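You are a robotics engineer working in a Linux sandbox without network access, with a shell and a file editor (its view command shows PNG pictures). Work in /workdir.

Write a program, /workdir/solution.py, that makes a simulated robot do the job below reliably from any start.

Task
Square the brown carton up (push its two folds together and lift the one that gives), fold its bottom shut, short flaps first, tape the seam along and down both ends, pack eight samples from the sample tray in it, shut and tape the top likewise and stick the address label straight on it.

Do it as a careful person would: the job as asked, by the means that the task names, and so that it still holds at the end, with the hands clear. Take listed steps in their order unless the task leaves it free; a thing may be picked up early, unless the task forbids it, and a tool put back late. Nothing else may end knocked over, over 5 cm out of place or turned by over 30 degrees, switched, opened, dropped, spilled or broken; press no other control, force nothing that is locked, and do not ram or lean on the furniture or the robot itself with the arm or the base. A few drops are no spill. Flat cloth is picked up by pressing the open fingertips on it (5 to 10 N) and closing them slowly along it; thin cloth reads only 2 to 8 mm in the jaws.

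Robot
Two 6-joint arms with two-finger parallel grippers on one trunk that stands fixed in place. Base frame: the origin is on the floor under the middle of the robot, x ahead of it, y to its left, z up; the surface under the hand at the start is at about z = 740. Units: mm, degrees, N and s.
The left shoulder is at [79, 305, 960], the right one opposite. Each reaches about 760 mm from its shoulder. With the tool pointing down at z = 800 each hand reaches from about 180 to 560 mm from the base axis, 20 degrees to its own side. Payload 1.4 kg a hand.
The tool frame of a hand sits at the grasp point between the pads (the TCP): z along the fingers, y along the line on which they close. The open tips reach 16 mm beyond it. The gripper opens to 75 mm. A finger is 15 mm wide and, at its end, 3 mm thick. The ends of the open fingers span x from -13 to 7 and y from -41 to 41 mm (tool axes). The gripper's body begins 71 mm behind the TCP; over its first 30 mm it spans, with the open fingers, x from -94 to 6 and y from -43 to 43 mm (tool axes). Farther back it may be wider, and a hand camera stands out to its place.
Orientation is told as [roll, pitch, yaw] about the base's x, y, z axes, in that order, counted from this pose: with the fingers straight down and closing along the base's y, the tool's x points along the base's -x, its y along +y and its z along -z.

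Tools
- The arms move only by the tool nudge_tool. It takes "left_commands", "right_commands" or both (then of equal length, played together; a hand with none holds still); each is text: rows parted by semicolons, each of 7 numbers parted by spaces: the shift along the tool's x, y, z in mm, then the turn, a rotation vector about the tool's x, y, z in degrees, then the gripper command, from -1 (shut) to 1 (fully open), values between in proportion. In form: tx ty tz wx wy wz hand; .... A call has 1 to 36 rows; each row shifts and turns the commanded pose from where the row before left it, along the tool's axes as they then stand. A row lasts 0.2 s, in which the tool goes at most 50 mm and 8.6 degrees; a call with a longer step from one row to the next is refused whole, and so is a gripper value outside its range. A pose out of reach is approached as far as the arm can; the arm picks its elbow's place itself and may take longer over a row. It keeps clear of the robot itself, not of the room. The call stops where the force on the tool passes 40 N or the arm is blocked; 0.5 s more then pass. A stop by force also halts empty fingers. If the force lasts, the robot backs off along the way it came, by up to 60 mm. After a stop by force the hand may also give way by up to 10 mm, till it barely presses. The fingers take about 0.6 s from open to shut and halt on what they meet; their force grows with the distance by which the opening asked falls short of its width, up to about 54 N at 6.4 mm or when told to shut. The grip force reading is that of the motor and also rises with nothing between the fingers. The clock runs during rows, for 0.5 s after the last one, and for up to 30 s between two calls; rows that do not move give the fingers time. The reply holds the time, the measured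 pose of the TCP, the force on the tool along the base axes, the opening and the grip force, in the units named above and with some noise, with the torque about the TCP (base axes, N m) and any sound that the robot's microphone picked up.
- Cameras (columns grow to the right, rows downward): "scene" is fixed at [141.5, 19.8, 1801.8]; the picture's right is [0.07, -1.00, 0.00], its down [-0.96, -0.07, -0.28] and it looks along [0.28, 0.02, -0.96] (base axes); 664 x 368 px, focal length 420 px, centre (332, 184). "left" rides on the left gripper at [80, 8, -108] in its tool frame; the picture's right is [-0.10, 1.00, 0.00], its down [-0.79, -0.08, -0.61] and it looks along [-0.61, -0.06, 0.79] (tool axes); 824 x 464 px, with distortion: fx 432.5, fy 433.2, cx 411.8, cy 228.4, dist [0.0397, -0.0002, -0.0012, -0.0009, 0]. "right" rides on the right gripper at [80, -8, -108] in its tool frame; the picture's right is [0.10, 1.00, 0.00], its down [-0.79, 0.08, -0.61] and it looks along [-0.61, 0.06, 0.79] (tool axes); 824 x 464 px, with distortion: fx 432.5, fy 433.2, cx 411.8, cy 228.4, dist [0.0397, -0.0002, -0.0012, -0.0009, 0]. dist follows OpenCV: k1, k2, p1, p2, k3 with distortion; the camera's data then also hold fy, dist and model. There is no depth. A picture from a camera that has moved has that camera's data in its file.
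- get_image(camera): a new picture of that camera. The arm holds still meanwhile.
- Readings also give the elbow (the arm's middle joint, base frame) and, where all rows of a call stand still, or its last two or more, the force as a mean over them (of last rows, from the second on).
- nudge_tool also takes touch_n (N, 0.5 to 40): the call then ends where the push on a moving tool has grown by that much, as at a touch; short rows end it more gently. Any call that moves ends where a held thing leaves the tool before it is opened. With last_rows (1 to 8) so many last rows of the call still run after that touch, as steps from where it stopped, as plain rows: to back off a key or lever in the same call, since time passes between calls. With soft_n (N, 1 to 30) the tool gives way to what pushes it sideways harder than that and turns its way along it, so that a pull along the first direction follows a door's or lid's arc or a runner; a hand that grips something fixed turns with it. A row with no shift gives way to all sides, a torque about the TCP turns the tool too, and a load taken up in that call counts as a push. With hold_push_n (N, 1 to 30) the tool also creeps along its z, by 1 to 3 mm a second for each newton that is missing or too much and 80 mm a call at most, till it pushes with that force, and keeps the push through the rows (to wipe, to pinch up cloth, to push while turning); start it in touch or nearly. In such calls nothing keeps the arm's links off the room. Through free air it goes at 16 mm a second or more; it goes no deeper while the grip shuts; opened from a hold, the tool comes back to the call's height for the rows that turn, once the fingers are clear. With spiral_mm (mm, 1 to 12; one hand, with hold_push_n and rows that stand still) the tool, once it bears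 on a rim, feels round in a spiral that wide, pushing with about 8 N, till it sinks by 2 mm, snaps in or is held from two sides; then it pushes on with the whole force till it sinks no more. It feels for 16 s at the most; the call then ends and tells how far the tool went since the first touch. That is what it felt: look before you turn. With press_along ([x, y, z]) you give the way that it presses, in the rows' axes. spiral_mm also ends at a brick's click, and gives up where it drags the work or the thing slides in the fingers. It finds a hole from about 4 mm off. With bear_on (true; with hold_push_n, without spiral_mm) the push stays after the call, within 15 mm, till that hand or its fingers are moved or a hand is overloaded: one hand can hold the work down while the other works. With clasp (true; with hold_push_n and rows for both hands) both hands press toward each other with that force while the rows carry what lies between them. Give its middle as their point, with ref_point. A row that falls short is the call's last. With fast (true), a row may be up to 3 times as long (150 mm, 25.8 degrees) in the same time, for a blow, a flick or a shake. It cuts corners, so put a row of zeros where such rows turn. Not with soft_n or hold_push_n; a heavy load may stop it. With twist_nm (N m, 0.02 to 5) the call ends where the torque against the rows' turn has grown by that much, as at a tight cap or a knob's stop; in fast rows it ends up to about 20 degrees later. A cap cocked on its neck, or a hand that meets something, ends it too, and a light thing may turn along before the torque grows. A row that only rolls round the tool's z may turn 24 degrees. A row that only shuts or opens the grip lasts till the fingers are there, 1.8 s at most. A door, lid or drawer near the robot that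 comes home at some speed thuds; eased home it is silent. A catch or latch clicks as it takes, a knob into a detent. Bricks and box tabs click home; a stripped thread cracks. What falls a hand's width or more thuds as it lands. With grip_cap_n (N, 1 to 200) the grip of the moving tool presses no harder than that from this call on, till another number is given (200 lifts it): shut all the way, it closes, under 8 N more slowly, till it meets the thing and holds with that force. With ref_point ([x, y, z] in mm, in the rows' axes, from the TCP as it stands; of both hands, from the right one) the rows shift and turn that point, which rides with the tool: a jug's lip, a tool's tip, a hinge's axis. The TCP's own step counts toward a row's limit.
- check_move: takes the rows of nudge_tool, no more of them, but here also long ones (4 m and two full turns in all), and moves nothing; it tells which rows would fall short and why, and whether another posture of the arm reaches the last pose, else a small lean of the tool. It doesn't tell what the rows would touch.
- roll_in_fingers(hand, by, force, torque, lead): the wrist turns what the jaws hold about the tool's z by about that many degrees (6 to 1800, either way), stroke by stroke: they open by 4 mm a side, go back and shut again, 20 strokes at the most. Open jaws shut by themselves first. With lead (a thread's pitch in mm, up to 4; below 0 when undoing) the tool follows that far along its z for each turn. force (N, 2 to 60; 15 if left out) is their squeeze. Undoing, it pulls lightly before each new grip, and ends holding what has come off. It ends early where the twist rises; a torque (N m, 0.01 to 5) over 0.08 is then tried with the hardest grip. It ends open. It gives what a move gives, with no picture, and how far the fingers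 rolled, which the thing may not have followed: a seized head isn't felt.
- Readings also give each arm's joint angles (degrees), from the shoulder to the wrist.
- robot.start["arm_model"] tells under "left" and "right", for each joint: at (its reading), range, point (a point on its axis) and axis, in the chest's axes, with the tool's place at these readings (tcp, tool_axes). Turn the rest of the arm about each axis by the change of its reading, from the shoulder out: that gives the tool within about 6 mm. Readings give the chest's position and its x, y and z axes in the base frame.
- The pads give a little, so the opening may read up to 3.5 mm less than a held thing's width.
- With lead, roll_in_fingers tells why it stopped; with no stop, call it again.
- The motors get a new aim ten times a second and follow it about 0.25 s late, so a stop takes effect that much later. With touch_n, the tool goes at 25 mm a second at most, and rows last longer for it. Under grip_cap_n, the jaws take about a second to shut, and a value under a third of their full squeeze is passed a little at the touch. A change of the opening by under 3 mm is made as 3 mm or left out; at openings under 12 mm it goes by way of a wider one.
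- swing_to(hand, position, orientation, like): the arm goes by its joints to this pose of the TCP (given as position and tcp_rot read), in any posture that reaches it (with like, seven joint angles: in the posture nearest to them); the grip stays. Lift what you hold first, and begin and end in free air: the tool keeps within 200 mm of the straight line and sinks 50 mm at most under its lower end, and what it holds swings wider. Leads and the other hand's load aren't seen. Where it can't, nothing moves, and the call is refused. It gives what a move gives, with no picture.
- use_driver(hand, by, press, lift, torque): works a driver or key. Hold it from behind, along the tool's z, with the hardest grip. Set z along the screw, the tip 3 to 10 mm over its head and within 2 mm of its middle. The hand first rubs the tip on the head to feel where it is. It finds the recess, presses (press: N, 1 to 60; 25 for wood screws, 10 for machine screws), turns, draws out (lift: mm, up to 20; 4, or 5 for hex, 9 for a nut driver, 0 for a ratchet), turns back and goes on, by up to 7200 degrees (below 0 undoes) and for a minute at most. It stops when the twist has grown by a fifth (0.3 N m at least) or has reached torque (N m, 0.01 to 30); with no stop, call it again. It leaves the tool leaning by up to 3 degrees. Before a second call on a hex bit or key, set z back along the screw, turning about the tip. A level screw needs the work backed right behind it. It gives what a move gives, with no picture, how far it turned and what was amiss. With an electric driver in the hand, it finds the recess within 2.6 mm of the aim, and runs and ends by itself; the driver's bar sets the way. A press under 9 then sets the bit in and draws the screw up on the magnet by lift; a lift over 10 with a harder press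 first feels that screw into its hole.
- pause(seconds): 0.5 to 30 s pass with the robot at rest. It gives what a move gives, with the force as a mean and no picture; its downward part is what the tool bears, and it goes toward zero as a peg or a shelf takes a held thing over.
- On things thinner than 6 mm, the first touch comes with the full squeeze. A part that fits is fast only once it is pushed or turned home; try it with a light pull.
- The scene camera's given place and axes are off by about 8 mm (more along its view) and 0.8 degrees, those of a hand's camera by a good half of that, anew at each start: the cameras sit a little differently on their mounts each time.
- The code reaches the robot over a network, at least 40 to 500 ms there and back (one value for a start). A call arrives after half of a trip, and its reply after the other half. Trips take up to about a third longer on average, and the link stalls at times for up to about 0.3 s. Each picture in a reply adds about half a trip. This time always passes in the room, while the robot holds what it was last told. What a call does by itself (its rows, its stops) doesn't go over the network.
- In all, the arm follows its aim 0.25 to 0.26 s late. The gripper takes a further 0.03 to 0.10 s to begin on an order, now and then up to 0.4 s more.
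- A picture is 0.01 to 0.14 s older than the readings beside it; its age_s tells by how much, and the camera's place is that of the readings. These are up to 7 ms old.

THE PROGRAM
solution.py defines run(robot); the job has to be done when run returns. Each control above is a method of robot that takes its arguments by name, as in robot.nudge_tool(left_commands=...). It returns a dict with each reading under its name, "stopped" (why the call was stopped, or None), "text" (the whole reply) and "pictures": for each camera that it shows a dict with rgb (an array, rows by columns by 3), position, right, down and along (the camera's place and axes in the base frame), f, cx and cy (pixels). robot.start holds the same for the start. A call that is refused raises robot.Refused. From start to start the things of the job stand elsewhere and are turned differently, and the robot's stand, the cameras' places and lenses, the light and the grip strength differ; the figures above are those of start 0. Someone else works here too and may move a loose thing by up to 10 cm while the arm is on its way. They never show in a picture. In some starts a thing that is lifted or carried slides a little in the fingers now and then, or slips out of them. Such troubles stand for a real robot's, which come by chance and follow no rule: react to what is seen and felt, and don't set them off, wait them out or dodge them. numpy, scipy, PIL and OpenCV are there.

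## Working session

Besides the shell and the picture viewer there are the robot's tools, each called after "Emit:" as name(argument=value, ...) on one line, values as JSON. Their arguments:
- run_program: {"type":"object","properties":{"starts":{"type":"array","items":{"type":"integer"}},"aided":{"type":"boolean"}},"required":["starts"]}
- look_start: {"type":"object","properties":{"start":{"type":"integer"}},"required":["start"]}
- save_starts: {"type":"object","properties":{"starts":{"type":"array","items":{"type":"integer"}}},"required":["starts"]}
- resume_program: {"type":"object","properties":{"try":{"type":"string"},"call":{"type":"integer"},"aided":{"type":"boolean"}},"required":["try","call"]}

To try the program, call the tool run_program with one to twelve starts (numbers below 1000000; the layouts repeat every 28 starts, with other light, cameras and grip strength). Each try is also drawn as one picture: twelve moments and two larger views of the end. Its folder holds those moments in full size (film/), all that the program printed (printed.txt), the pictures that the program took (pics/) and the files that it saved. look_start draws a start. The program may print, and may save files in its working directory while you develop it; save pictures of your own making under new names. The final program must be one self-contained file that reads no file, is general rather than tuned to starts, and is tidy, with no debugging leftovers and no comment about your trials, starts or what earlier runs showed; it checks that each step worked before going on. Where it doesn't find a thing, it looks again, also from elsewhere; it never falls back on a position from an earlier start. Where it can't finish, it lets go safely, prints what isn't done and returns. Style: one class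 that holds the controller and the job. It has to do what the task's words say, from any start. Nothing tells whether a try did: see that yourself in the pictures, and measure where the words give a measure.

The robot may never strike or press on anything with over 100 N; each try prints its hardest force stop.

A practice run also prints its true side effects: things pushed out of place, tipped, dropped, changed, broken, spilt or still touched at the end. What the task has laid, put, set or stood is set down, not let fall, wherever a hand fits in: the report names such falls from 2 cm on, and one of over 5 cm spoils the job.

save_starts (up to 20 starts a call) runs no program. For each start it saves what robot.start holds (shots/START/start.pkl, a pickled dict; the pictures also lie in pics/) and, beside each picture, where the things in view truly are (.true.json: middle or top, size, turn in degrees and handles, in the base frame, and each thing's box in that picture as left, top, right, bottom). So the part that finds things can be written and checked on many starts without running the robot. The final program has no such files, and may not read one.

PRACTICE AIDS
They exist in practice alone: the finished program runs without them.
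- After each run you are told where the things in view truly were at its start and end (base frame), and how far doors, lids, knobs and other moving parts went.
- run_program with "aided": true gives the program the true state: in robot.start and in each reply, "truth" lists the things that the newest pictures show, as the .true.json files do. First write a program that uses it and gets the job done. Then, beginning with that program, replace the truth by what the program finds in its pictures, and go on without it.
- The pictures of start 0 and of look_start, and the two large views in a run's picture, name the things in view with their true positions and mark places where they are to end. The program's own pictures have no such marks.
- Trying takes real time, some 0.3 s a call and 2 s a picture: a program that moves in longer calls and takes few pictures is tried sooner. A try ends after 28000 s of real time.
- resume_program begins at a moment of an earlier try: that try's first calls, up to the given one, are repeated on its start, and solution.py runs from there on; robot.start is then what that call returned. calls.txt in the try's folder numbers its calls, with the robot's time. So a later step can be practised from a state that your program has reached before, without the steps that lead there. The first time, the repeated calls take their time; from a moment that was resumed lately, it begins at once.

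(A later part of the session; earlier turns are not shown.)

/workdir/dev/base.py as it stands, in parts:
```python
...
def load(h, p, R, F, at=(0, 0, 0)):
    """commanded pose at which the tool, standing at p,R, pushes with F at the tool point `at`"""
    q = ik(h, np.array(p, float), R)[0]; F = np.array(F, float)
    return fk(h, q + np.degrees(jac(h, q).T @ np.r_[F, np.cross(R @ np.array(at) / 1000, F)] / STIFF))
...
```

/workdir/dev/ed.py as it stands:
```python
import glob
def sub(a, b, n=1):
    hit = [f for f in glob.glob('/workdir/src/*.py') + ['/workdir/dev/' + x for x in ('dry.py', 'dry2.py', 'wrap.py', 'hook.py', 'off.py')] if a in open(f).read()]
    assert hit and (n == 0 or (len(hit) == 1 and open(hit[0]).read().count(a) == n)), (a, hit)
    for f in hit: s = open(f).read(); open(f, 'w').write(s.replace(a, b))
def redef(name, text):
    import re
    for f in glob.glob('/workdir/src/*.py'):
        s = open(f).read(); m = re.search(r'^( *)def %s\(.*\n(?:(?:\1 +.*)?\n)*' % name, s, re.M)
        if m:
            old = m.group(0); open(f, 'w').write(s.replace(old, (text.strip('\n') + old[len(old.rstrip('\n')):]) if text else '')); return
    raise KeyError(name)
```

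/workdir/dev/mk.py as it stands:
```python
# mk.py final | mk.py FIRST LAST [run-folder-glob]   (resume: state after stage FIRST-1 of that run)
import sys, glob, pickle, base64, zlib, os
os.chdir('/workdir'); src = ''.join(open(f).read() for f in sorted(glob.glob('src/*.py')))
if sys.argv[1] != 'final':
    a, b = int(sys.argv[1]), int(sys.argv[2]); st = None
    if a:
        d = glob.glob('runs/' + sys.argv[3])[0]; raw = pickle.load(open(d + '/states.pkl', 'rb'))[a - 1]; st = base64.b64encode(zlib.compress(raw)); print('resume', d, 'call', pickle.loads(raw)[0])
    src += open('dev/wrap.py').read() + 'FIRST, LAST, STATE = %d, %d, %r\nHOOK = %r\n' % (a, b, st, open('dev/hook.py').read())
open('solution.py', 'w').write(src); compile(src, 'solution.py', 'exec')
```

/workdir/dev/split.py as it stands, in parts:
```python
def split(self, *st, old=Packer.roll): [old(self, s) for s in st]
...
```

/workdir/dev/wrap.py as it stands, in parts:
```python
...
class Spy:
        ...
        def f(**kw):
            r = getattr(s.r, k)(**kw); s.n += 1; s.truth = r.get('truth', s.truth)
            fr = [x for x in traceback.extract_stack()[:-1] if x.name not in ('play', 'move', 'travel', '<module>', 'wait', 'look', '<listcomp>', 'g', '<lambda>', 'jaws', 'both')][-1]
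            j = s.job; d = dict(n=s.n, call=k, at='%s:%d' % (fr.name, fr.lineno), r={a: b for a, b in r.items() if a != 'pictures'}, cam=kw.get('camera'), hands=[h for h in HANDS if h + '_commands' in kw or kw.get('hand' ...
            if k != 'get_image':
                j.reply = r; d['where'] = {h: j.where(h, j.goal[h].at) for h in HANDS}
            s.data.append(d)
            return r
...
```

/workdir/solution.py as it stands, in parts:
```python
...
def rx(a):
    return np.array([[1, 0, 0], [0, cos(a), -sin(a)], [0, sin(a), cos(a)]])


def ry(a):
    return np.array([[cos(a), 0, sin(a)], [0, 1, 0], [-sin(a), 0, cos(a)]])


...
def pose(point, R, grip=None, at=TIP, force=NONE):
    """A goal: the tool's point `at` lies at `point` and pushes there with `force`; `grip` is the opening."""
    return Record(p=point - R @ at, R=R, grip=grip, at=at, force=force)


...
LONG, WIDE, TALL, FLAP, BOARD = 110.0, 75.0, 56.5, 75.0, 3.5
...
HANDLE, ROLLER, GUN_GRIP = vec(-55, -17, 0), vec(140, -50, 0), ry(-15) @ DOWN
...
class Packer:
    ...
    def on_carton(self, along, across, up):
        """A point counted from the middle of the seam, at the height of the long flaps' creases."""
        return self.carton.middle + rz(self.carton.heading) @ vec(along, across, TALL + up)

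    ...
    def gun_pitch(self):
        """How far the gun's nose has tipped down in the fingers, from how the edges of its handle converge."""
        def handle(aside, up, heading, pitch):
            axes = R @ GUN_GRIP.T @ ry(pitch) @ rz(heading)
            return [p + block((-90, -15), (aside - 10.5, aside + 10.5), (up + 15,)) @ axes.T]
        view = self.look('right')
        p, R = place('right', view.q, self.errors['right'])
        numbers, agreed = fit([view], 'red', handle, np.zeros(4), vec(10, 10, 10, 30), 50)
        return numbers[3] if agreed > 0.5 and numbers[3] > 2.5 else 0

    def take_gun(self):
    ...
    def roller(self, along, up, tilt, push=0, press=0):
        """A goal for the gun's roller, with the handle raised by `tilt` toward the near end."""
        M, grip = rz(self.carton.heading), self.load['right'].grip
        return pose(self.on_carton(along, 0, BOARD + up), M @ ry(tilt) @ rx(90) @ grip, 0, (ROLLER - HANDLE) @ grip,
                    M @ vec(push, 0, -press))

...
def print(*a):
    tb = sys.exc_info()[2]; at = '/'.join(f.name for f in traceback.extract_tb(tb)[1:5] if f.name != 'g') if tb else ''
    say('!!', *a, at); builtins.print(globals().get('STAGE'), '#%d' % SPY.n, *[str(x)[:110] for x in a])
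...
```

```bash
cd /workdir; cat > tmp/e.py <<'E'
exec(open('/workdir/dev/ed.py').read())
sub('''        return numbers[3] if agreed > 0.5 and numbers[3] > 2.5 else 0
''','''        return numbers[3] * np.interp(numbers[3], (1, 4), (0, 1)) if agreed > 0.5 else 0
''')
sub('''return pose(self.on_carton(along, 0, BOARD + up), M @ ry(tilt) @ rx(90) @ grip, 0, (ROLLER - HANDLE) @ grip,''',
    '''return pose(self.on_carton(along, -1.5, BOARD + up), M @ ry(tilt) @ rx(90) @ grip, 0, (ROLLER - HANDLE) @ grip,''')
E
python3 tmp/e.py; python3 dev/mk.py final; awk 'length>120' solution.py; python3 -m pyflakes solution.py 2>&1 | head; wc solution.py; cp -r src bak/src101; python3 -c "
for n in (371799,650062,119644,271736,513122,503628,245479,475661,182061,164278): print(n%28,end=' ')"; (N=300 timeout 200 python3 dev/smoke.py 096_start34 2>&1 | tail -5 | cut -c1-200)
```

```text
python3.13: No module named pyflakes
 1422  9229 74599 solution.py
15 14 0 24 22 20 3 25 5 2 e': ['324,451,1']} ('299,375,768', '0', '1') | T {('303,376,768', 78.0, 0), ('328,457,768', 85.0, 0)}
#328 take fit 324,451,1 0.0,0.0,0.0 0.00
!! Mishap: the sample is not where it was pack/take_sample/take/expect
!! FAIL #328 RuntimeError('a step failed time and again') [('attempt', 1395)] attempt
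```

Emit:
run_program(starts=[371799,650062,119644,271736,513122,503628,245479,475661,182061,164278], aided=false)

```text
start 371799: the program ran to its end; ended at 1403 s after 537 calls; force stops 0; side effects: none; picture: runs/101_start371799/film.png
truly, at the start (base frame, mm): brown carton middle [498.0, -6.0, 742.0], turned -92.0 degrees; sample middle [575.0, 239.0, 768.0], turned -117.0 degrees; brown carton inside top [449.0, -4.0, 818.0], turned -92.0 degrees; sample middle [645.0, 206.0, 768.0], turned -103.0 degrees; sample middle [504.0, 272.0, 768.0], turned -106.0 degrees; sample middle [434.0, 305.0, 768.0], turned -120.0 degrees; sample middle [540.0, 348.0, 768.0], turned -113.0 degrees; sample middle [610.0, 315.0, 768.0], turned -124.0 degrees; sample middle [469.0, 382.0, 768.0], turned -127.0 degrees; sample middle [681.0, 282.0, 768.0], turned -110.0 degrees; address label middle [535.0, -514.0, 820.0], turned -90.0 degrees; brown carton front bottom flap middle [404.0, -2.0, 742.0], turned to 0.0 degrees (shut 90.0, open 0.0); brown carton left bottom flap middle [410.0, 33.0, 748.0], turned to 0.0 degrees (shut 90.0, open 0.0); brown carton back bottom flap middle [398.0, -152.0, 751.0], turned to 0.0 degrees (shut 90.0, open 0.0); brown carton right bottom flap middle [401.0, -187.0, 744.0], turned to -0.0 degrees (shut 90.0, open 0.0); sample tray middle [557.0, 294.0, 746.0], turned -115.0 degrees
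truly, at the end (base frame, mm): brown carton middle [392.0, 31.0, 797.0], turned 17.0 degrees; address label middle [426.0, -70.0, 855.0], turned -73.0 degrees; brown carton back top flap middle [425.0, -80.0, 853.0], turned to 90.3 degrees (shut 90.0, open 0.0); brown carton left top flap middle [344.0, -64.0, 849.0], turned to 90.0 degrees (shut 90.0, open 0.0); brown carton back wall middle [436.0, -116.0, 797.0], turned to 89.8 degrees (shut 90.0, open 0.0); brown carton left wall middle [307.0, -75.0, 797.0], turned to 90.2 degrees (shut 90.0, open 0.0); red tape gun middle [526.0, -364.0, 774.0], turned 0.0 degrees; sample tray middle [557.0, 294.0, 746.0], turned -115.0 degrees; brown carton front top flap middle [403.0, -6.0, 853.0], turned to 90.3 degrees (shut 90.0, open 0.0); brown carton right top flap middle [485.0, -21.0, 849.0], turned to 90.0 degrees (shut 90.0, open 0.0); tape gun tray middle [530.0, -441.0, 746.0], turned -90.0 degrees; label feeder middle [561.0, -514.0, 782.0], turned -90.0 degrees; brown carton right wall middle [521.0, -10.0, 797.0], turned to 90.2 degrees (shut 90.0, open 0.0); brown carton front bottom flap middle [403.0, -6.0, 742.0], turned to 90.0 degrees (shut 90.0, open 0.0)
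truly, parts that move: brown carton front bottom flap turns from 90 (shut) to 0 (open) degrees: 0 at the start, -5.3 to 90.3 on the way, 90 at the end; brown carton left bottom flap turns from 90 (shut) to 0 (open) degrees: 0 at the start, 0 to 139.9 on the way, 89.7 at the end; brown carton back bottom flap turns from 90 (shut) to 0 (open) degrees: 0 at the start, -1.5 to 90.3 on the way, 89.9 at the end; brown carton right bottom flap turns from 90 (shut) to 0 (open) degrees: -0 at the start, -0 to 141.5 on the way, 89.7 at the end; brown carton left wall turns from 90 (shut) to 0 (open) degrees: 2 at the start, 2 to 107 on the way, 90.2 at the end; brown carton back wall turns from 90 (shut) to 0 (open) degrees: 178 at the start, 45 to 178 on the way, 89.8 at the end; brown carton right top flap turns from 90 (shut) to 0 (open) degrees: -0 at the start, -2 to 131.7 on the way, 90 at the end; brown carton right wall turns from 90 (shut) to 0 (open) degrees: 2 at the start, 2 to 135 on the way, 90.2 at the end
Mishap: the fingers missed the sample
The carton is packed, taped and labelled

start 650062: the program ran to its end; ended at 1591 s after 563 calls; force stops 0; side effects: none; picture: runs/101_start650062/film.png
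truly, at the start (base frame, mm): brown carton middle [500.0, 49.0, 742.0], turned -90.0 degrees; sample middle [439.0, 376.0, 768.0], turned 60.0 degrees; brown carton inside top [450.0, 49.0, 818.0], turned -90.0 degrees; sample middle [551.0, 399.0, 768.0], turned 53.0 degrees; sample middle [630.0, 241.0, 768.0], turned 43.0 degrees; sample middle [488.0, 445.0, 768.0], turned 67.0 degrees; sample middle [615.0, 354.0, 768.0], turned 64.0 degrees; sample middle [566.0, 286.0, 768.0], turned 57.0 degrees; sample middle [503.0, 331.0, 768.0], turned 46.0 degrees; sample middle [678.0, 309.0, 768.0], turned 50.0 degrees; address label middle [535.0, -464.0, 820.0], turned -90.0 degrees; brown carton front bottom flap middle [406.0, 49.0, 742.0], turned to 0.0 degrees (shut 90.0, open 0.0); brown carton back bottom flap middle [406.0, -101.0, 751.0], turned to 0.0 degrees (shut 90.0, open 0.0); brown carton left bottom flap middle [410.0, 84.0, 748.0], turned to 0.0 degrees (shut 90.0, open 0.0); brown carton right bottom flap middle [410.0, -136.0, 744.0], turned to -0.0 degrees (shut 90.0, open 0.0); brown carton back wall middle [500.0, -101.0, 751.0], turned to 178.0 degrees (shut 90.0, open 0.0)
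truly, at the end (base frame, mm): brown carton middle [396.0, 29.0, 797.0], turned 16.0 degrees; address label middle [427.0, -78.0, 855.0], turned -75.0 degrees; brown carton back top flap middle [429.0, -82.0, 853.0], turned to 90.3 degrees (shut 90.0, open 0.0); brown carton left top flap middle [347.0, -66.0, 849.0], turned to 90.0 degrees (shut 90.0, open 0.0); brown carton back wall middle [440.0, -118.0, 797.0], turned to 90.1 degrees (shut 90.0, open 0.0); red tape gun middle [526.0, -316.0, 774.0], turned 0.0 degrees; brown carton left wall middle [311.0, -76.0, 797.0], turned to 89.9 degrees (shut 90.0, open 0.0); tape gun tray middle [530.0, -391.0, 746.0], turned -90.0 degrees; sample tray middle [559.0, 343.0, 746.0], turned 55.0 degrees; brown carton front top flap middle [407.0, -8.0, 853.0], turned to 90.3 degrees (shut 90.0, open 0.0); brown carton right top flap middle [489.0, -24.0, 849.0], turned to 90.0 degrees (shut 90.0, open 0.0); label feeder middle [561.0, -464.0, 782.0], turned -90.0 degrees; brown carton right wall middle [525.0, -13.0, 797.0], turned to 89.9 degrees (shut 90.0, open 0.0); brown carton front bottom flap middle [407.0, -8.0, 742.0], turned to 90.0 degrees (shut 90.0, open 0.0)
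truly, parts that move: brown carton front bottom flap turns from 90 (shut) to 0 (open) degrees: 0 at the start, -8.2 to 90.3 on the way, 90 at the end; brown carton back bottom flap turns from 90 (shut) to 0 (open) degrees: 0 at the start, 0 to 90.3 on the way, 90 at the end; brown carton left bottom flap turns from 90 (shut) to 0 (open) degrees: 0 at the start, 0 to 141.3 on the way, 89.7 at the end; brown carton right bottom flap turns from 90 (shut) to 0 (open) degrees: -0 at the start, -0 to 141.8 on the way, 89.7 at the end; brown carton back wall turns from 90 (shut) to 0 (open) degrees: 178 at the start, 45 to 178 on the way, 90.1 at the end; brown carton right wall turns from 90 (shut) to 0 (open) degrees: 2 at the start, 2 to 135 on the way, 89.9 at the end; brown carton left wall turns from 90 (shut) to 0 (open) degrees: 2 at the start, 2 to 104.9 on the way, 89.9 at the end; brown carton right top flap turns from 90 (shut) to 0 (open) degrees: -0 at the start, -2 to 134.7 on the way, 90 at the end
Mishap: fewer than eight samples stand in the carton
Mishap: fewer than eight samples stand in the carton
The carton is packed, taped and labelled, but fewer than eight samples stand in the carton

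start 119644: the program ran to its end; ended at 1478 s after 563 calls; force stops 0; side effects: none; picture: runs/101_start119644/film.png
truly, at the start (base frame, mm): brown carton middle [400.0, 99.0, 742.0], turned -90.0 degrees; sample middle [437.0, 299.0, 768.0], turned 90.0 degrees; brown carton inside top [350.0, 99.0, 818.0], turned -90.0 degrees; sample middle [360.0, 287.0, 768.0], turned 104.0 degrees; sample middle [424.0, 382.0, 768.0], turned 97.0 degrees; sample middle [501.0, 395.0, 768.0], turned 108.0 degrees; sample middle [591.0, 324.0, 768.0], turned 87.0 degrees; sample middle [578.0, 407.0, 768.0], turned 94.0 degrees; sample middle [347.0, 370.0, 768.0], turned 111.0 degrees; sample middle [514.0, 312.0, 768.0], turned 101.0 degrees; address label middle [426.0, -384.0, 820.0], turned -92.0 degrees; brown carton back bottom flap middle [306.0, -51.0, 751.0], turned to 0.0 degrees (shut 90.0, open 0.0); brown carton front bottom flap middle [306.0, 99.0, 742.0], turned to 0.0 degrees (shut 90.0, open 0.0); brown carton left bottom flap middle [310.0, 134.0, 748.0], turned to 0.0 degrees (shut 90.0, open 0.0); brown carton back wall middle [400.0, -51.0, 751.0], turned to 178.0 degrees (shut 90.0, open 0.0); brown carton left wall middle [400.0, 134.0, 748.0], turned to 2.0 degrees (shut 90.0, open 0.0)
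truly, at the end (base frame, mm): brown carton middle [395.0, 46.0, 797.0], turned 18.0 degrees; address label middle [428.0, -57.0, 855.0], turned -74.0 degrees; red tape gun middle [417.0, -237.0, 774.0], turned -2.0 degrees; label feeder middle [452.0, -385.0, 782.0], turned -92.0 degrees; tape gun tray middle [424.0, -311.0, 746.0], turned -92.0 degrees; sample tray middle [469.0, 347.0, 746.0], turned 99.0 degrees; brown carton back top flap middle [429.0, -64.0, 853.0], turned to 90.3 degrees (shut 90.0, open 0.0); brown carton left top flap middle [348.0, -50.0, 849.0], turned to 90.0 degrees (shut 90.0, open 0.0); brown carton back wall middle [440.0, -101.0, 797.0], turned to 89.4 degrees (shut 90.0, open 0.0); brown carton left wall middle [311.0, -61.0, 797.0], turned to 90.6 degrees (shut 90.0, open 0.0); brown carton front top flap middle [407.0, 10.0, 853.0], turned to 90.3 degrees (shut 90.0, open 0.0); brown carton right top flap middle [488.0, -4.0, 849.0], turned to 90.0 degrees (shut 90.0, open 0.0); brown carton front bottom flap middle [407.0, 10.0, 742.0], turned to 90.0 degrees (shut 90.0, open 0.0); brown carton right wall middle [524.0, 7.0, 797.0], turned to 90.6 degrees (shut 90.0, open 0.0)
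truly, parts that move: brown carton back bottom flap turns from 90 (shut) to 0 (open) degrees: 0 at the start, 0 to 90.3 on the way, 89.9 at the end; brown carton front bottom flap turns from 90 (shut) to 0 (open) degrees: 0 at the start, -10.7 to 90.3 on the way, 90 at the end; brown carton left bottom flap turns from 90 (shut) to 0 (open) degrees: 0 at the start, 0 to 140.9 on the way, 89.7 at the end; brown carton back wall turns from 90 (shut) to 0 (open) degrees: 178 at the start, 45 to 178 on the way, 89.4 at the end; brown carton left wall turns from 90 (shut) to 0 (open) degrees: 2 at the start, 2 to 106.4 on the way, 90.6 at the end; brown carton left top flap turns from 90 (shut) to 0 (open) degrees: 0 at the start, -7.6 to 136 on the way, 90 at the end; brown carton front top flap turns from 90 (shut) to 0 (open) degrees: 0 at the start, -12.9 to 90.3 on the way, 90.3 at the end; brown carton right top flap turns from 90 (shut) to 0 (open) degrees: -0 at the start, -0 to 135.1 on the way, 90 at the end
Mishap: fewer than eight samples stand in the carton
Mishap: fewer than eight samples stand in the carton
The carton is packed, taped and labelled, but fewer than eight samples stand in the carton

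start 271736: the program ran to its end; ended at 1608 s after 589 calls; force stops 0; side effects: none; picture: runs/101_start271736/film.png
truly, at the start (base frame, mm): brown carton middle [357.0, 41.0, 742.0], turned -94.0 degrees; sample middle [347.0, 470.0, 768.0], turned -176.0 degrees; brown carton inside top [308.0, 44.0, 818.0], turned -94.0 degrees; sample middle [430.0, 483.0, 768.0], turned 177.0 degrees; sample middle [359.0, 393.0, 768.0], turned -162.0 degrees; sample middle [371.0, 316.0, 768.0], turned -173.0 degrees; sample middle [383.0, 239.0, 768.0], turned -159.0 degrees; sample middle [454.0, 329.0, 768.0], turned 180.0 degrees; sample middle [466.0, 251.0, 768.0], turned -166.0 degrees; sample middle [442.0, 406.0, 768.0], turned -169.0 degrees; address label middle [385.0, -464.0, 820.0], turned -90.0 degrees; brown carton left bottom flap middle [270.0, 83.0, 748.0], turned to 0.0 degrees (shut 90.0, open 0.0); brown carton front bottom flap middle [264.0, 48.0, 742.0], turned to 0.0 degrees (shut 90.0, open 0.0); brown carton left wall middle [360.0, 76.0, 748.0], turned to 2.0 degrees (shut 90.0, open 0.0); brown carton back bottom flap middle [252.0, -102.0, 751.0], turned to 0.0 degrees (shut 90.0, open 0.0); brown carton back wall middle [346.0, -109.0, 751.0], turned to 178.0 degrees (shut 90.0, open 0.0)
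truly, at the end (base frame, mm): brown carton middle [398.0, 31.0, 797.0], turned 16.0 degrees; address label middle [430.0, -74.0, 855.0], turned -76.0 degrees; red tape gun middle [376.0, -318.0, 774.0], turned 0.0 degrees; sample tray middle [406.0, 361.0, 746.0], turned -171.0 degrees; tape gun tray middle [380.0, -391.0, 746.0], turned -90.0 degrees; brown carton back top flap middle [429.0, -80.0, 853.0], turned to 90.3 degrees (shut 90.0, open 0.0); label feeder middle [411.0, -464.0, 782.0], turned -90.0 degrees; brown carton left top flap middle [348.0, -64.0, 849.0], turned to 90.0 degrees (shut 90.0, open 0.0); brown carton back wall middle [440.0, -117.0, 797.0], turned to 89.6 degrees (shut 90.0, open 0.0); brown carton left wall middle [311.0, -74.0, 797.0], turned to 90.4 degrees (shut 90.0, open 0.0); brown carton front top flap middle [408.0, -5.0, 853.0], turned to 90.3 degrees (shut 90.0, open 0.0); brown carton right top flap middle [489.0, -22.0, 849.0], turned to 90.0 degrees (shut 90.0, open 0.0); brown carton right wall middle [526.0, -11.0, 797.0], turned to 90.4 degrees (shut 90.0, open 0.0); brown carton front bottom flap middle [408.0, -5.0, 742.0], turned to 90.0 degrees (shut 90.0, open 0.0); carton leaflet middle [753.0, 267.0, 873.0], turned -90.0 degrees
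truly, parts that move: brown carton left bottom flap turns from 90 (shut) to 0 (open) degrees: 0 at the start, 0 to 140.9 on the way, 89.7 at the end; brown carton front bottom flap turns from 90 (shut) to 0 (open) degrees: 0 at the start, -9.9 to 90.3 on the way, 90 at the end; brown carton left wall turns from 90 (shut) to 0 (open) degrees: 2 at the start, 2 to 111.1 on the way, 90.4 at the end; brown carton back bottom flap turns from 90 (shut) to 0 (open) degrees: 0 at the start, 0 to 90.3 on the way, 90 at the end; brown carton back wall turns from 90 (shut) to 0 (open) degrees: 178 at the start, 45 to 178 on the way, 89.6 at the end; brown carton back top flap turns from 90 (shut) to 0 (open) degrees: 0 at the start, -1.1 to 90.3 on the way, 90.3 at the end; brown carton left top flap turns from 90 (shut) to 0 (open) degrees: 0 at the start, -5.1 to 136.3 on the way, 90 at the end; brown carton front top flap turns from 90 (shut) to 0 (open) degrees: 0 at the start, -10.7 to 90.3 on the way, 90.3 at the end
Mishap: the carton does not stay square
Mishap: the carton does not stay square
The carton is packed, taped and labelled

start 513122: the program ran to its end; ended at 1409 s after 537 calls; force stops 0; side effects: none; picture: runs/101_start513122/film.png
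truly, at the start (base frame, mm): brown carton middle [409.0, 0.0, 742.0], turned -80.0 degrees; sample middle [466.0, 299.0, 768.0], turned -114.0 degrees; brown carton inside top [360.0, -8.0, 818.0], turned -80.0 degrees; sample middle [294.0, 258.0, 768.0], turned -110.0 degrees; sample middle [391.0, 319.0, 768.0], turned -103.0 degrees; sample middle [315.0, 339.0, 768.0], turned -117.0 degrees; sample middle [369.0, 238.0, 768.0], turned -96.0 degrees; sample middle [520.0, 198.0, 768.0], turned -93.0 degrees; sample middle [444.0, 218.0, 768.0], turned -107.0 degrees; sample middle [541.0, 279.0, 768.0], turned -100.0 degrees; address label middle [385.0, -514.0, 820.0], turned -90.0 degrees; brown carton front bottom flap middle [316.0, -16.0, 742.0], turned to 0.0 degrees (shut 90.0, open 0.0); brown carton left bottom flap middle [314.0, 19.0, 748.0], turned to 0.0 degrees (shut 90.0, open 0.0); brown carton back bottom flap middle [342.0, -164.0, 751.0], turned to 0.0 degrees (shut 90.0, open 0.0); sample tray middle [417.0, 268.0, 746.0], turned -105.0 degrees; brown carton left wall middle [403.0, 35.0, 748.0], turned to 2.0 degrees (shut 90.0, open 0.0)
truly, at the end (base frame, mm): brown carton middle [406.0, 38.0, 797.0], turned 17.0 degrees; address label middle [440.0, -68.0, 855.0], turned -73.0 degrees; red tape gun middle [376.0, -369.0, 774.0], turned 0.0 degrees; sample tray middle [418.0, 268.0, 746.0], turned -105.0 degrees; brown carton back top flap middle [439.0, -73.0, 853.0], turned to 90.3 degrees (shut 90.0, open 0.0); brown carton left top flap middle [358.0, -58.0, 849.0], turned to 90.0 degrees (shut 90.0, open 0.0); tape gun tray middle [380.0, -441.0, 746.0], turned -90.0 degrees; brown carton back wall middle [450.0, -109.0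, 797.0], turned to 89.7 degrees (shut 90.0, open 0.0); brown carton left wall middle [321.0, -69.0, 797.0], turned to 90.3 degrees (shut 90.0, open 0.0); label feeder middle [411.0, -514.0, 782.0], turned -90.0 degrees; brown carton front top flap middle [417.0, 1.0, 853.0], turned to 90.3 degrees (shut 90.0, open 0.0); brown carton right top flap middle [499.0, -14.0, 849.0], turned to 90.0 degrees (shut 90.0, open 0.0); brown carton front bottom flap middle [417.0, 1.0, 742.0], turned to 90.0 degrees (shut 90.0, open 0.0); brown carton right wall middle [535.0, -3.0, 797.0], turned to 90.3 degrees (shut 90.0, open 0.0); carton leaflet middle [762.0, 283.0, 873.0], turned -80.0 degrees
truly, parts that move: brown carton front bottom flap turns from 90 (shut) to 0 (open) degrees: 0 at the start, -11.8 to 90.3 on the way, 90 at the end; brown carton left bottom flap turns from 90 (shut) to 0 (open) degrees: 0 at the start, 0 to 141.6 on the way, 89.7 at the end; brown carton back bottom flap turns from 90 (shut) to 0 (open) degrees: 0 at the start, -0.3 to 90.3 on the way, 90 at the end; brown carton left wall turns from 90 (shut) to 0 (open) degrees: 2 at the start, 2 to 103.8 on the way, 90.3 at the end; brown carton back wall turns from 90 (shut) to 0 (open) degrees: 178 at the start, 45 to 178 on the way, 89.7 at the end; brown carton right top flap turns from 90 (shut) to 0 (open) degrees: -0 at the start, -0.2 to 136.3 on the way, 90 at the end; brown carton right wall turns from 90 (shut) to 0 (open) degrees: 2 at the start, 2 to 135 on the way, 90.3 at the end; brown carton back top flap turns from 90 (shut) to 0 (open) degrees: 0 at the start, -0.5 to 90.3 on the way, 90.3 at the end
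Mishap: the fingers missed the sample
The carton is packed, taped and labelled

start 503628: the program ran to its end; ended at 1288 s after 503 calls; force stops 0; side effects: none; picture: runs/101_start503628/film.png
truly, at the start (base frame, mm): brown carton middle [449.0, 90.0, 742.0], turned -101.0 degrees; sample middle [346.0, 367.0, 768.0], turned 147.0 degrees; brown carton inside top [401.0, 100.0, 818.0], turned -101.0 degrees; sample middle [460.0, 363.0, 768.0], turned 126.0 degrees; sample middle [401.0, 422.0, 768.0], turned 133.0 degrees; sample middle [515.0, 418.0, 768.0], turned 137.0 degrees; sample middle [405.0, 307.0, 768.0], turned 140.0 degrees; sample middle [570.0, 473.0, 768.0], turned 123.0 degrees; sample middle [456.0, 477.0, 768.0], turned 144.0 degrees; sample middle [511.0, 533.0, 768.0], turned 130.0 degrees; address label middle [485.0, -414.0, 820.0], turned -90.0 degrees; brown carton back bottom flap middle [327.0, -38.0, 751.0], turned to 0.0 degrees (shut 90.0, open 0.0); brown carton front bottom flap middle [357.0, 109.0, 742.0], turned to 0.0 degrees (shut 90.0, open 0.0); brown carton left bottom flap middle [368.0, 142.0, 748.0], turned to 0.0 degrees (shut 90.0, open 0.0); brown carton back wall middle [419.0, -57.0, 751.0], turned to 178.0 degrees (shut 90.0, open 0.0); brown carton left wall middle [456.0, 124.0, 748.0], turned to 2.0 degrees (shut 90.0, open 0.0)
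truly, at the end (base frame, mm): brown carton middle [401.0, 32.0, 797.0], turned 16.0 degrees; address label middle [431.0, -75.0, 855.0], turned -75.0 degrees; red tape gun middle [472.0, -265.0, 774.0], turned 0.0 degrees; brown carton back top flap middle [432.0, -79.0, 853.0], turned to 90.3 degrees (shut 90.0, open 0.0); brown carton left top flap middle [351.0, -62.0, 849.0], turned to 90.0 degrees (shut 90.0, open 0.0); brown carton back wall middle [442.0, -116.0, 797.0], turned to 89.6 degrees (shut 90.0, open 0.0); tape gun tray middle [480.0, -341.0, 746.0], turned -90.0 degrees; label feeder middle [511.0, -414.0, 782.0], turned -90.0 degrees; sample tray middle [458.0, 420.0, 746.0], turned 135.0 degrees; brown carton left wall middle [314.0, -73.0, 797.0], turned to 90.4 degrees (shut 90.0, open 0.0); brown carton front top flap middle [412.0, -4.0, 853.0], turned to 90.3 degrees (shut 90.0, open 0.0); brown carton right top flap middle [492.0, -21.0, 849.0], turned to 90.0 degrees (shut 90.0, open 0.0); brown carton right wall middle [529.0, -11.0, 797.0], turned to 90.4 degrees (shut 90.0, open 0.0); brown carton front bottom flap middle [412.0, -4.0, 742.0], turned to 90.0 degrees (shut 90.0, open 0.0)
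truly, parts that move: brown carton back bottom flap turns from 90 (shut) to 0 (open) degrees: 0 at the start, -0.3 to 90.3 on the way, 90 at the end; brown carton front bottom flap turns from 90 (shut) to 0 (open) degrees: 0 at the start, -9.5 to 90.3 on the way, 90 at the end; brown carton left bottom flap turns from 90 (shut) to 0 (open) degrees: 0 at the start, 0 to 140.3 on the way, 89.7 at the end; brown carton back wall turns from 90 (shut) to 0 (open) degrees: 178 at the start, 45 to 178 on the way, 89.6 at the end; brown carton left wall turns from 90 (shut) to 0 (open) degrees: 2 at the start, 2 to 104 on the way, 90.4 at the end; brown carton left top flap turns from 90 (shut) to 0 (open) degrees: 0 at the start, -6.3 to 136.3 on the way, 90 at the end; brown carton right top flap turns from 90 (shut) to 0 (open) degrees: -0 at the start, -0.1 to 133.3 on the way, 90 at the end; brown carton back top flap turns from 90 (shut) to 0 (open) degrees: 0 at the start, -0.3 to 90.3 on the way, 90.3 at the end
The carton is packed, taped and labelled

start 245479: the program ran to its end; ended at 1312 s after 504 calls; force stops 0; side effects: none; picture: runs/101_start245479/film.png
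truly, at the start (base frame, mm): sample middle [479.0, 507.0, 768.0], turned -112.0 degrees; brown carton inside top [398.0, 177.0, 818.0], turned -118.0 degrees; sample middle [383.0, 443.0, 768.0], turned -94.0 degrees; sample middle [327.0, 543.0, 768.0], turned -115.0 degrees; sample middle [459.0, 425.0, 768.0], turned -105.0 degrees; sample middle [403.0, 525.0, 768.0], turned -101.0 degrees; sample middle [307.0, 462.0, 768.0], turned -108.0 degrees; sample middle [535.0, 407.0, 768.0], turned -91.0 degrees; sample middle [555.0, 489.0, 768.0], turned -98.0 degrees; address label middle [435.0, -364.0, 820.0], turned -90.0 degrees; brown carton right bottom flap middle [277.0, 32.0, 744.0], turned to -0.0 degrees (shut 90.0, open 0.0); brown carton back bottom flap middle [290.0, 65.0, 751.0], turned to 0.0 degrees (shut 90.0, open 0.0); brown carton back wall middle [373.0, 21.0, 751.0], turned to 178.0 degrees (shut 90.0, open 0.0); brown carton back top flap middle [456.0, -22.0, 751.0], turned to 0.0 degrees (shut 90.0, open 0.0); brown carton front bottom flap middle [359.0, 197.0, 742.0], turned to 0.0 degrees (shut 90.0, open 0.0); brown carton left bottom flap middle [379.0, 227.0, 748.0], turned to 0.0 degrees (shut 90.0, open 0.0)
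truly, at the end (base frame, mm): brown carton middle [397.0, 57.0, 797.0], turned 20.0 degrees; address label middle [435.0, -50.0, 855.0], turned -72.0 degrees; label feeder middle [461.0, -364.0, 782.0], turned -90.0 degrees; red tape gun middle [420.0, -219.0, 774.0], turned 0.0 degrees; tape gun tray middle [430.0, -291.0, 746.0], turned -90.0 degrees; brown carton back top flap middle [436.0, -52.0, 853.0], turned to 90.3 degrees (shut 90.0, open 0.0); brown carton left top flap middle [354.0, -41.0, 849.0], turned to 90.0 degrees (shut 90.0, open 0.0); brown carton back wall middle [449.0, -88.0, 797.0], turned to 89.7 degrees (shut 90.0, open 0.0); sample tray middle [431.0, 475.0, 746.0], turned -103.0 degrees; brown carton front top flap middle [410.0, 21.0, 853.0], turned to 90.3 degrees (shut 90.0, open 0.0); brown carton left wall middle [318.0, -54.0, 797.0], turned to 90.3 degrees (shut 90.0, open 0.0); brown carton right top flap middle [492.0, 10.0, 849.0], turned to 90.0 degrees (shut 90.0, open 0.0); brown carton front bottom flap middle [410.0, 21.0, 742.0], turned to 90.0 degrees (shut 90.0, open 0.0); brown carton right wall middle [528.0, 22.0, 797.0], turned to 90.3 degrees (shut 90.0, open 0.0)
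truly, parts that move: brown carton right bottom flap turns from 90 (shut) to 0 (open) degrees: -0 at the start, -0 to 142.1 on the way, 89.7 at the end; brown carton back bottom flap turns from 90 (shut) to 0 (open) degrees: 0 at the start, -0.2 to 90.3 on the way, 90 at the end; brown carton back wall turns from 90 (shut) to 0 (open) degrees: 178 at the start, 45 to 178 on the way, 89.7 at the end; brown carton back top flap turns from 90 (shut) to 0 (open) degrees: 0 at the start, 0 to 90.3 on the way, 90.3 at the end; brown carton front bottom flap turns from 90 (shut) to 0 (open) degrees: 0 at the start, -4.9 to 90.3 on the way, 90 at the end; brown carton left bottom flap turns from 90 (shut) to 0 (open) degrees: 0 at the start, 0 to 142.3 on the way, 89.7 at the end; brown carton left wall turns from 90 (shut) to 0 (open) degrees: 2 at the start, 2 to 105.8 on the way, 90.3 at the end; brown carton left top flap turns from 90 (shut) to 0 (open) degrees: 0 at the start, -4 to 136.3 on the way, 90 at the end
The carton is packed, taped and labelled

start 475661: the program ran to its end; ended at 1346 s after 538 calls; force stops 0; side effects: none; picture: runs/101_start475661/film.png
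truly, at the start (base frame, mm): brown carton middle [400.0, -1.0, 742.0], turned -90.0 degrees; sample middle [501.0, 221.0, 768.0], turned 72.0 degrees; brown carton inside top [350.0, -1.0, 818.0], turned -90.0 degrees; sample middle [457.0, 327.0, 768.0], turned 68.0 degrees; sample middle [383.0, 354.0, 768.0], turned 82.0 degrees; sample middle [575.0, 195.0, 768.0], turned 58.0 degrees; sample middle [355.0, 275.0, 768.0], turned 75.0 degrees; sample middle [428.0, 248.0, 768.0], turned 61.0 degrees; sample middle [530.0, 300.0, 768.0], turned 79.0 degrees; sample middle [603.0, 274.0, 768.0], turned 65.0 degrees; address label middle [435.0, -514.0, 820.0], turned -90.0 degrees; brown carton front bottom flap middle [306.0, -1.0, 742.0], turned to 0.0 degrees (shut 90.0, open 0.0); brown carton left bottom flap middle [310.0, 34.0, 748.0], turned to 0.0 degrees (shut 90.0, open 0.0); brown carton back bottom flap middle [306.0, -151.0, 751.0], turned to 0.0 degrees (shut 90.0, open 0.0); brown carton left wall middle [400.0, 34.0, 748.0], turned to 2.0 degrees (shut 90.0, open 0.0); brown carton back wall middle [400.0, -151.0, 751.0], turned to 178.0 degrees (shut 90.0, open 0.0)
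truly, at the end (base frame, mm): brown carton middle [398.0, 32.0, 797.0], turned 17.0 degrees; address label middle [435.0, -69.0, 855.0], turned -73.0 degrees; red tape gun middle [425.0, -366.0, 774.0], turned 0.0 degrees; brown carton back top flap middle [431.0, -79.0, 853.0], turned to 90.3 degrees (shut 90.0, open 0.0); brown carton left top flap middle [350.0, -64.0, 849.0], turned to 90.0 degrees (shut 90.0, open 0.0); brown carton back wall middle [443.0, -115.0, 797.0], turned to 89.6 degrees (shut 90.0, open 0.0); sample tray middle [479.0, 274.0, 746.0], turned 70.0 degrees; brown carton left wall middle [314.0, -75.0, 797.0], turned to 90.4 degrees (shut 90.0, open 0.0); tape gun tray middle [430.0, -441.0, 746.0], turned -90.0 degrees; label feeder middle [461.0, -514.0, 782.0], turned -90.0 degrees; brown carton front top flap middle [410.0, -5.0, 853.0], turned to 90.3 degrees (shut 90.0, open 0.0); brown carton right top flap middle [491.0, -19.0, 849.0], turned to 90.0 degrees (shut 90.0, open 0.0); brown carton right wall middle [527.0, -9.0, 797.0], turned to 90.4 degrees (shut 90.0, open 0.0); brown carton front bottom flap middle [410.0, -5.0, 742.0], turned to 90.0 degrees (shut 90.0, open 0.0)
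truly, parts that move: brown carton front bottom flap turns from 90 (shut) to 0 (open) degrees: 0 at the start, -10.1 to 90.3 on the way, 90 at the end; brown carton left bottom flap turns from 90 (shut) to 0 (open) degrees: 0 at the start, 0 to 142.1 on the way, 89.7 at the end; brown carton back bottom flap turns from 90 (shut) to 0 (open) degrees: 0 at the start, 0 to 90.3 on the way, 90 at the end; brown carton left wall turns from 90 (shut) to 0 (open) degrees: 2 at the start, 2 to 105.1 on the way, 90.4 at the end; brown carton back wall turns from 90 (shut) to 0 (open) degrees: 178 at the start, 45 to 178 on the way, 89.6 at the end; brown carton back top flap turns from 90 (shut) to 0 (open) degrees: 0 at the start, -0.3 to 90.3 on the way, 90.3 at the end; brown carton right top flap turns from 90 (shut) to 0 (open) degrees: -0 at the start, -0 to 135.1 on the way, 90 at the end; brown carton left top flap turns from 90 (shut) to 0 (open) degrees: 0 at the start, 0 to 135.7 on the way, 90 at the end
Mishap: the fingers missed the sample
The carton is packed, taped and labelled

start 182061: the program ran to its end; ended at 1328 s after 510 calls; force stops 0; side effects: none; picture: runs/101_start182061/film.png
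truly, at the start (base frame, mm): brown carton middle [349.0, 166.0, 742.0], turned -114.0 degrees; sample middle [344.0, 602.0, 768.0], turned -143.0 degrees; brown carton inside top [304.0, 186.0, 818.0], turned -114.0 degrees; sample middle [403.0, 551.0, 768.0], turned -129.0 degrees; sample middle [520.0, 448.0, 768.0], turned -126.0 degrees; sample middle [462.0, 499.0, 768.0], turned -140.0 degrees; sample middle [406.0, 436.0, 768.0], turned -133.0 degrees; sample middle [348.0, 488.0, 768.0], turned -122.0 degrees; sample middle [465.0, 385.0, 768.0], turned -119.0 degrees; sample middle [289.0, 539.0, 768.0], turned -136.0 degrees; address label middle [385.0, -364.0, 820.0], turned -90.0 degrees; brown carton back wall middle [289.0, 29.0, 751.0], turned to 178.0 degrees (shut 90.0, open 0.0); brown carton back bottom flap middle [203.0, 66.0, 751.0], turned to 0.0 degrees (shut 90.0, open 0.0); brown carton back top flap middle [375.0, -9.0, 751.0], turned to 0.0 degrees (shut 90.0, open 0.0); brown carton front bottom flap middle [263.0, 204.0, 742.0], turned to 0.0 degrees (shut 90.0, open 0.0); brown carton left wall middle [363.0, 198.0, 748.0], turned to 2.0 degrees (shut 90.0, open 0.0)
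truly, at the end (base frame, mm): brown carton middle [388.0, 59.0, 797.0], turned 19.0 degrees; address label middle [424.0, -42.0, 855.0], turned -71.0 degrees; label feeder middle [411.0, -364.0, 782.0], turned -90.0 degrees; red tape gun middle [371.0, -218.0, 774.0], turned 0.0 degrees; tape gun tray middle [380.0, -291.0, 746.0], turned -90.0 degrees; brown carton back top flap middle [424.0, -50.0, 853.0], turned to 90.3 degrees (shut 90.0, open 0.0); brown carton left top flap middle [343.0, -38.0, 849.0], turned to 90.0 degrees (shut 90.0, open 0.0); brown carton back wall middle [437.0, -86.0, 797.0], turned to 89.4 degrees (shut 90.0, open 0.0); brown carton front top flap middle [400.0, 23.0, 853.0], turned to 90.3 degrees (shut 90.0, open 0.0); brown carton left wall middle [307.0, -51.0, 797.0], turned to 90.6 degrees (shut 90.0, open 0.0); sample tray middle [405.0, 494.0, 746.0], turned -131.0 degrees; brown carton right top flap middle [482.0, 12.0, 849.0], turned to 90.0 degrees (shut 90.0, open 0.0); brown carton right wall middle [518.0, 24.0, 797.0], turned to 90.6 degrees (shut 90.0, open 0.0); brown carton front bottom flap middle [400.0, 23.0, 742.0], turned to 90.0 degrees (shut 90.0, open 0.0)
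truly, parts that move: brown carton back wall turns from 90 (shut) to 0 (open) degrees: 178 at the start, 45 to 178 on the way, 89.4 at the end; brown carton back bottom flap turns from 90 (shut) to 0 (open) degrees: 0 at the start, -0.2 to 90.3 on the way, 90 at the end; brown carton back top flap turns from 90 (shut) to 0 (open) degrees: 0 at the start, -1 to 90.3 on the way, 90.3 at the end; brown carton front bottom flap turns from 90 (shut) to 0 (open) degrees: 0 at the start, -10.6 to 90.3 on the way, 90 at the end; brown carton left wall turns from 90 (shut) to 0 (open) degrees: 2 at the start, 2 to 106.6 on the way, 90.6 at the end; brown carton left bottom flap turns from 90 (shut) to 0 (open) degrees: 0 at the start, 0 to 140.5 on the way, 89.7 at the end; brown carton left top flap turns from 90 (shut) to 0 (open) degrees: 0 at the start, 0 to 135.3 on the way, 90 at the end; brown carton front top flap turns from 90 (shut) to 0 (open) degrees: 0 at the start, -14.2 to 90.3 on the way, 90.3 at the end
The carton is packed, taped and labelled

start 164278: the program ran to its end; ended at 1359 s after 570 calls; force stops 0; side effects: none; picture: runs/101_start164278/film.png
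truly, at the start (base frame, mm): brown carton middle [465.0, 1.0, 742.0], turned -94.0 degrees; sample middle [322.0, 270.0, 768.0], turned 96.0 degrees; brown carton inside top [416.0, 4.0, 818.0], turned -94.0 degrees; sample middle [400.0, 355.0, 768.0], turned 88.0 degrees; sample middle [322.0, 354.0, 768.0], turned 103.0 degrees; sample middle [400.0, 271.0, 768.0], turned 81.0 degrees; sample middle [556.0, 356.0, 768.0], turned 85.0 degrees; sample middle [556.0, 272.0, 768.0], turned 78.0 degrees; sample middle [478.0, 271.0, 768.0], turned 93.0 degrees; sample middle [478.0, 355.0, 768.0], turned 100.0 degrees; address label middle [485.0, -514.0, 820.0], turned -90.0 degrees; brown carton front bottom flap middle [371.0, 7.0, 742.0], turned to 0.0 degrees (shut 90.0, open 0.0); brown carton left bottom flap middle [378.0, 41.0, 748.0], turned to 0.0 degrees (shut 90.0, open 0.0); brown carton back bottom flap middle [362.0, -143.0, 751.0], turned to 0.0 degrees (shut 90.0, open 0.0); sample tray middle [439.0, 313.0, 746.0], turned 91.0 degrees; brown carton left wall middle [467.0, 36.0, 748.0], turned to 2.0 degrees (shut 90.0, open 0.0)
truly, at the end (base frame, mm): brown carton middle [395.0, 36.0, 797.0], turned 16.0 degrees; address label middle [424.0, -69.0, 855.0], turned -74.0 degrees; sample tray middle [439.0, 313.0, 746.0], turned 90.0 degrees; red tape gun middle [475.0, -368.0, 774.0], turned 1.0 degrees; brown carton back top flap middle [426.0, -75.0, 853.0], turned to 90.3 degrees (shut 90.0, open 0.0); brown carton left top flap middle [345.0, -59.0, 849.0], turned to 90.0 degrees (shut 90.0, open 0.0); brown carton back wall middle [437.0, -112.0, 797.0], turned to 89.6 degrees (shut 90.0, open 0.0); brown carton left wall middle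 [308.0, -69.0, 797.0], turned to 90.4 degrees (shut 90.0, open 0.0); tape gun tray middle [480.0, -441.0, 746.0], turned -90.0 degrees; brown carton front top flap middle [405.0, 0.0, 853.0], turned to 90.3 degrees (shut 90.0, open 0.0); label feeder middle [511.0, -514.0, 782.0], turned -90.0 degrees; brown carton right top flap middle [486.0, -17.0, 849.0], turned to 90.0 degrees (shut 90.0, open 0.0); brown carton right wall middle [523.0, -6.0, 797.0], turned to 90.4 degrees (shut 90.0, open 0.0); brown carton front bottom flap middle [405.0, 0.0, 742.0], turned to 90.0 degrees (shut 90.0, open 0.0)
truly, parts that move: brown carton front bottom flap turns from 90 (shut) to 0 (open) degrees: 0 at the start, -5.7 to 90.3 on the way, 90 at the end; brown carton left bottom flap turns from 90 (shut) to 0 (open) degrees: 0 at the start, 0 to 140.6 on the way, 89.7 at the end; brown carton back bottom flap turns from 90 (shut) to 0 (open) degrees: 0 at the start, 0 to 90.3 on the way, 90 at the end; brown carton left wall turns from 90 (shut) to 0 (open) degrees: 2 at the start, 2 to 105.3 on the way, 90.4 at the end; brown carton back wall turns from 90 (shut) to 0 (open) degrees: 178 at the start, 45 to 178 on the way, 89.6 at the end; brown carton back top flap turns from 90 (shut) to 0 (open) degrees: 0 at the start, -0.6 to 90.3 on the way, 90.3 at the end; brown carton right top flap turns from 90 (shut) to 0 (open) degrees: -0 at the start, -0.8 to 134.8 on the way, 90 at the end; brown carton right wall turns from 90 (shut) to 0 (open) degrees: 2 at the start, 2 to 135 on the way, 90.4 at the end
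Mishap: fewer than eight samples stand in the carton
Mishap: fewer than eight samples stand in the carton
The carton is packed, taped and labelled, but fewer than eight samples stand in the carton
```

```bash
cd /workdir; cat dev/check.py
```

```text
# check.py GLOB [first last]: one row per try: bottom tape (near, far), samples, top tape far, finished top with label
import sys,glob,json,cv2,numpy as np
rows=[]
runs=sorted(glob.glob('/workdir/runs/'+sys.argv[1]))
if len(sys.argv)>2: runs=runs[int(sys.argv[2]):int(sys.argv[3])]
for d in runs:
    F=[f for f in sorted(glob.glob(d+'/pics/*.png'),key=lambda f:int(f.split('/')[-1].split('_')[0])) if '/000_' not in f]
    J=[json.load(open(f[:-4]+'.json')) for f in F]; left=[i for i,f in enumerate(F) if f.endswith('left.png') and i>45]
    far=[i for i in left if F[i-1].endswith('scene.png') and J[i]['along'][0]<-0.1 and J[i]['along'][1]<-0.55]
    cnt=[i for i in left if J[i]['along'][2]<-0.88 and J[i]['down'][1]>0.5 and abs(J[i]['position'][1])<120]
    c=cnt[-1] if cnt else len(F); bot=[i for i in far if i<c]; top=[i for i in far if i>c]
    def im(i,box):
        if i is None: return np.zeros((230,300,3),np.uint8)
        a=cv2.imread(F[i])[::-1,::-1]; return cv2.resize(a[box[1]:box[3],box[0]:box[2]],(300,230),interpolation=cv2.INTER_AREA)
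    A=(200,130,636,464); B=(110,30,676,464)
    r=np.hstack([im(bot[-1]-2 if bot else None,A),im(bot[-1] if bot else None,B),im(c if cnt else None,(200,130,636,464)),im(top[-1] if top else None,B),im(len(F)-2,A)])
    cv2.putText(r,d.split('start')[-1],(4,20),0,0.7,(255,0,255),2); rows.append(r)
cv2.imwrite('/workdir/tmp/a.png',np.vstack(rows))
```

```bash
cd /workdir; cat > dev/inside.py <<'E'
# inside.py globs: the last two counting views of each try
import sys,glob,json,cv2,numpy as np
ims=[]
for d in sum([sorted(glob.glob('/workdir/runs/'+g)) for g in sys.argv[1:]],[]):
    F=[f for f in sorted(glob.glob(d+'/pics/*_left.png'),key=lambda f:int(f.split('/')[-1].split('_')[0]))][20:]
    J=[json.load(open(f[:-4]+'.json')) for f in F]
    cnt=[i for i in range(len(F)) if J[i]['along'][2]<-0.88 and J[i]['down'][1]>0.5 and abs(J[i]['position'][1])<120]
    if not cnt: continue
    a=cv2.imread(F[cnt[-1]])[::-1,::-1][150:464,210:620]; a=cv2.resize(np.uint8(255*(a/255.)**0.7),(300,230),interpolation=cv2.INTER_AREA)
    cv2.putText(a,d.split('start')[-1],(4,20),0,0.7,(255,0,255),2); ims.append(a)
while len(ims)%5: ims.append(ims[0]*0)
cv2.imwrite('/workdir/tmp/a.png',np.vstack([np.hstack(ims[i:i+5]) for i in range(0,len(ims),5)]))
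E
python3 dev/inside.py '101*'
```

```text
(no output)
```

View /workdir/tmp/a.png

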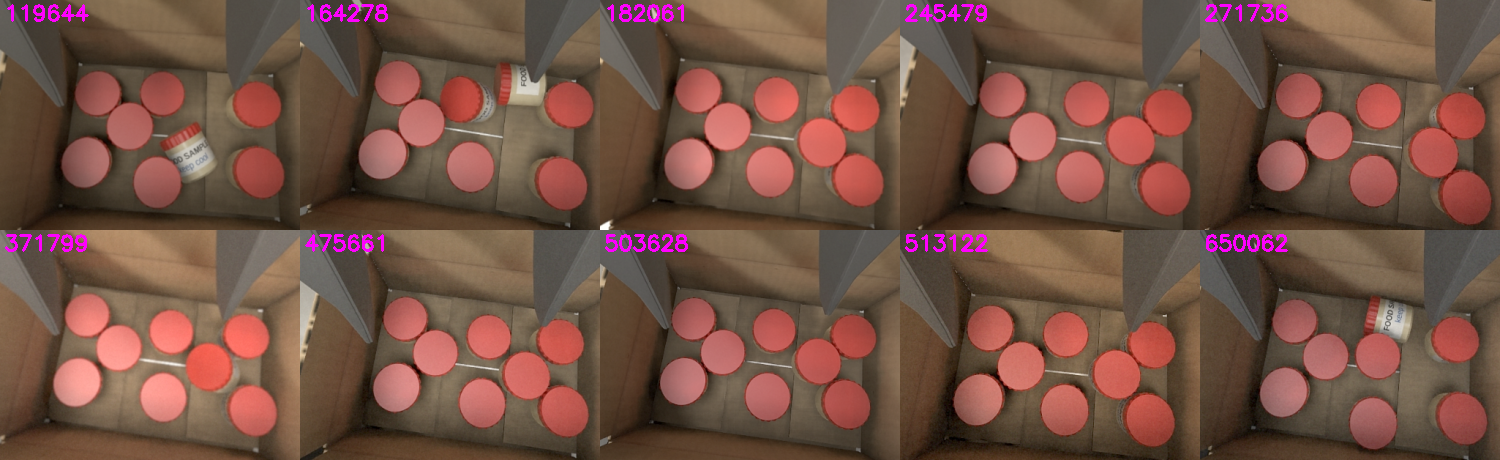

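```bash
cd /workdir; cat > tmp/t1.py <<'E'
import glob,json,cv2,numpy as np,re
ims=[]
for d in sorted(glob.glob('/workdir/runs/101*')):
    C=[l.split() for l in open(d+'/calls.txt') if l[0].isdigit()]; s=''.join({'nudge_tool':'n','get_image':'I','pause':'p','swing_to':'s'}[c[3]] for c in C)
    F=[f for f in sorted(glob.glob(d+'/pics/*.png'),key=lambda f:int(f.split('/')[-1].split('_')[0])) if '/000_' not in f]
    ms=list(re.finditer(r'nInnnnI(n+)III',s)); print(d[-6:],[len(m[1]) for m in ms], s.count('I'),len(F))
    if d[-6:] in ('119644','164278','650062','371799'):
        m=ms[5]; k=s[:m.start(1)].count('I')
        for f in (F[k-1],F[k],F[k+1],F[k+2]):
            a=cv2.imread(f)
            a=a[::-1,::-1][100:464,150:700] if 'scene' not in f else a[130:310,200:472]
            a=cv2.resize(np.uint8(255*(a/255.)**0.7),(360,238),interpolation=cv2.INTER_AREA); cv2.putText(a,d[-6:]+' '+f.split('/')[-1][:-4],(4,20),0,0.6,(255,0,255),2); ims.append(a)
cv2.imwrite('/workdir/tmp/a.png',np.vstack([np.hstack(ims[i:i+4]) for i in range(0,len(ims),4)]))
E
python3 tmp/t1.py
```

```text
119644 [26, 6, 6, 6, 6, 6, 6, 6, 6, 26] 184 184
164278 [27, 6, 6, 6, 6, 6, 6, 6, 6, 26] 187 187
182061 [26, 6, 6, 6, 6, 6, 6, 6, 6, 26] 153 153
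245479 [26, 6, 6, 6, 6, 6, 6, 6, 6, 27] 150 150
271736 [27, 6, 6, 6, 6, 6, 6, 6, 6, 26] 192 192
371799 [26, 6, 6, 6, 6, 6, 6, 6, 6, 26] 169 169
475661 [27, 6, 6, 6, 6, 6, 6, 6, 6, 26] 169 169
503628 [26, 6, 6, 6, 6, 6, 6, 6, 6, 26] 150 150
513122 [26, 6, 6, 6, 6, 6, 6, 6, 6, 26] 169 169
650062 [26, 6, 6, 6, 6, 6, 6, 6, 6, 26] 184 184
```

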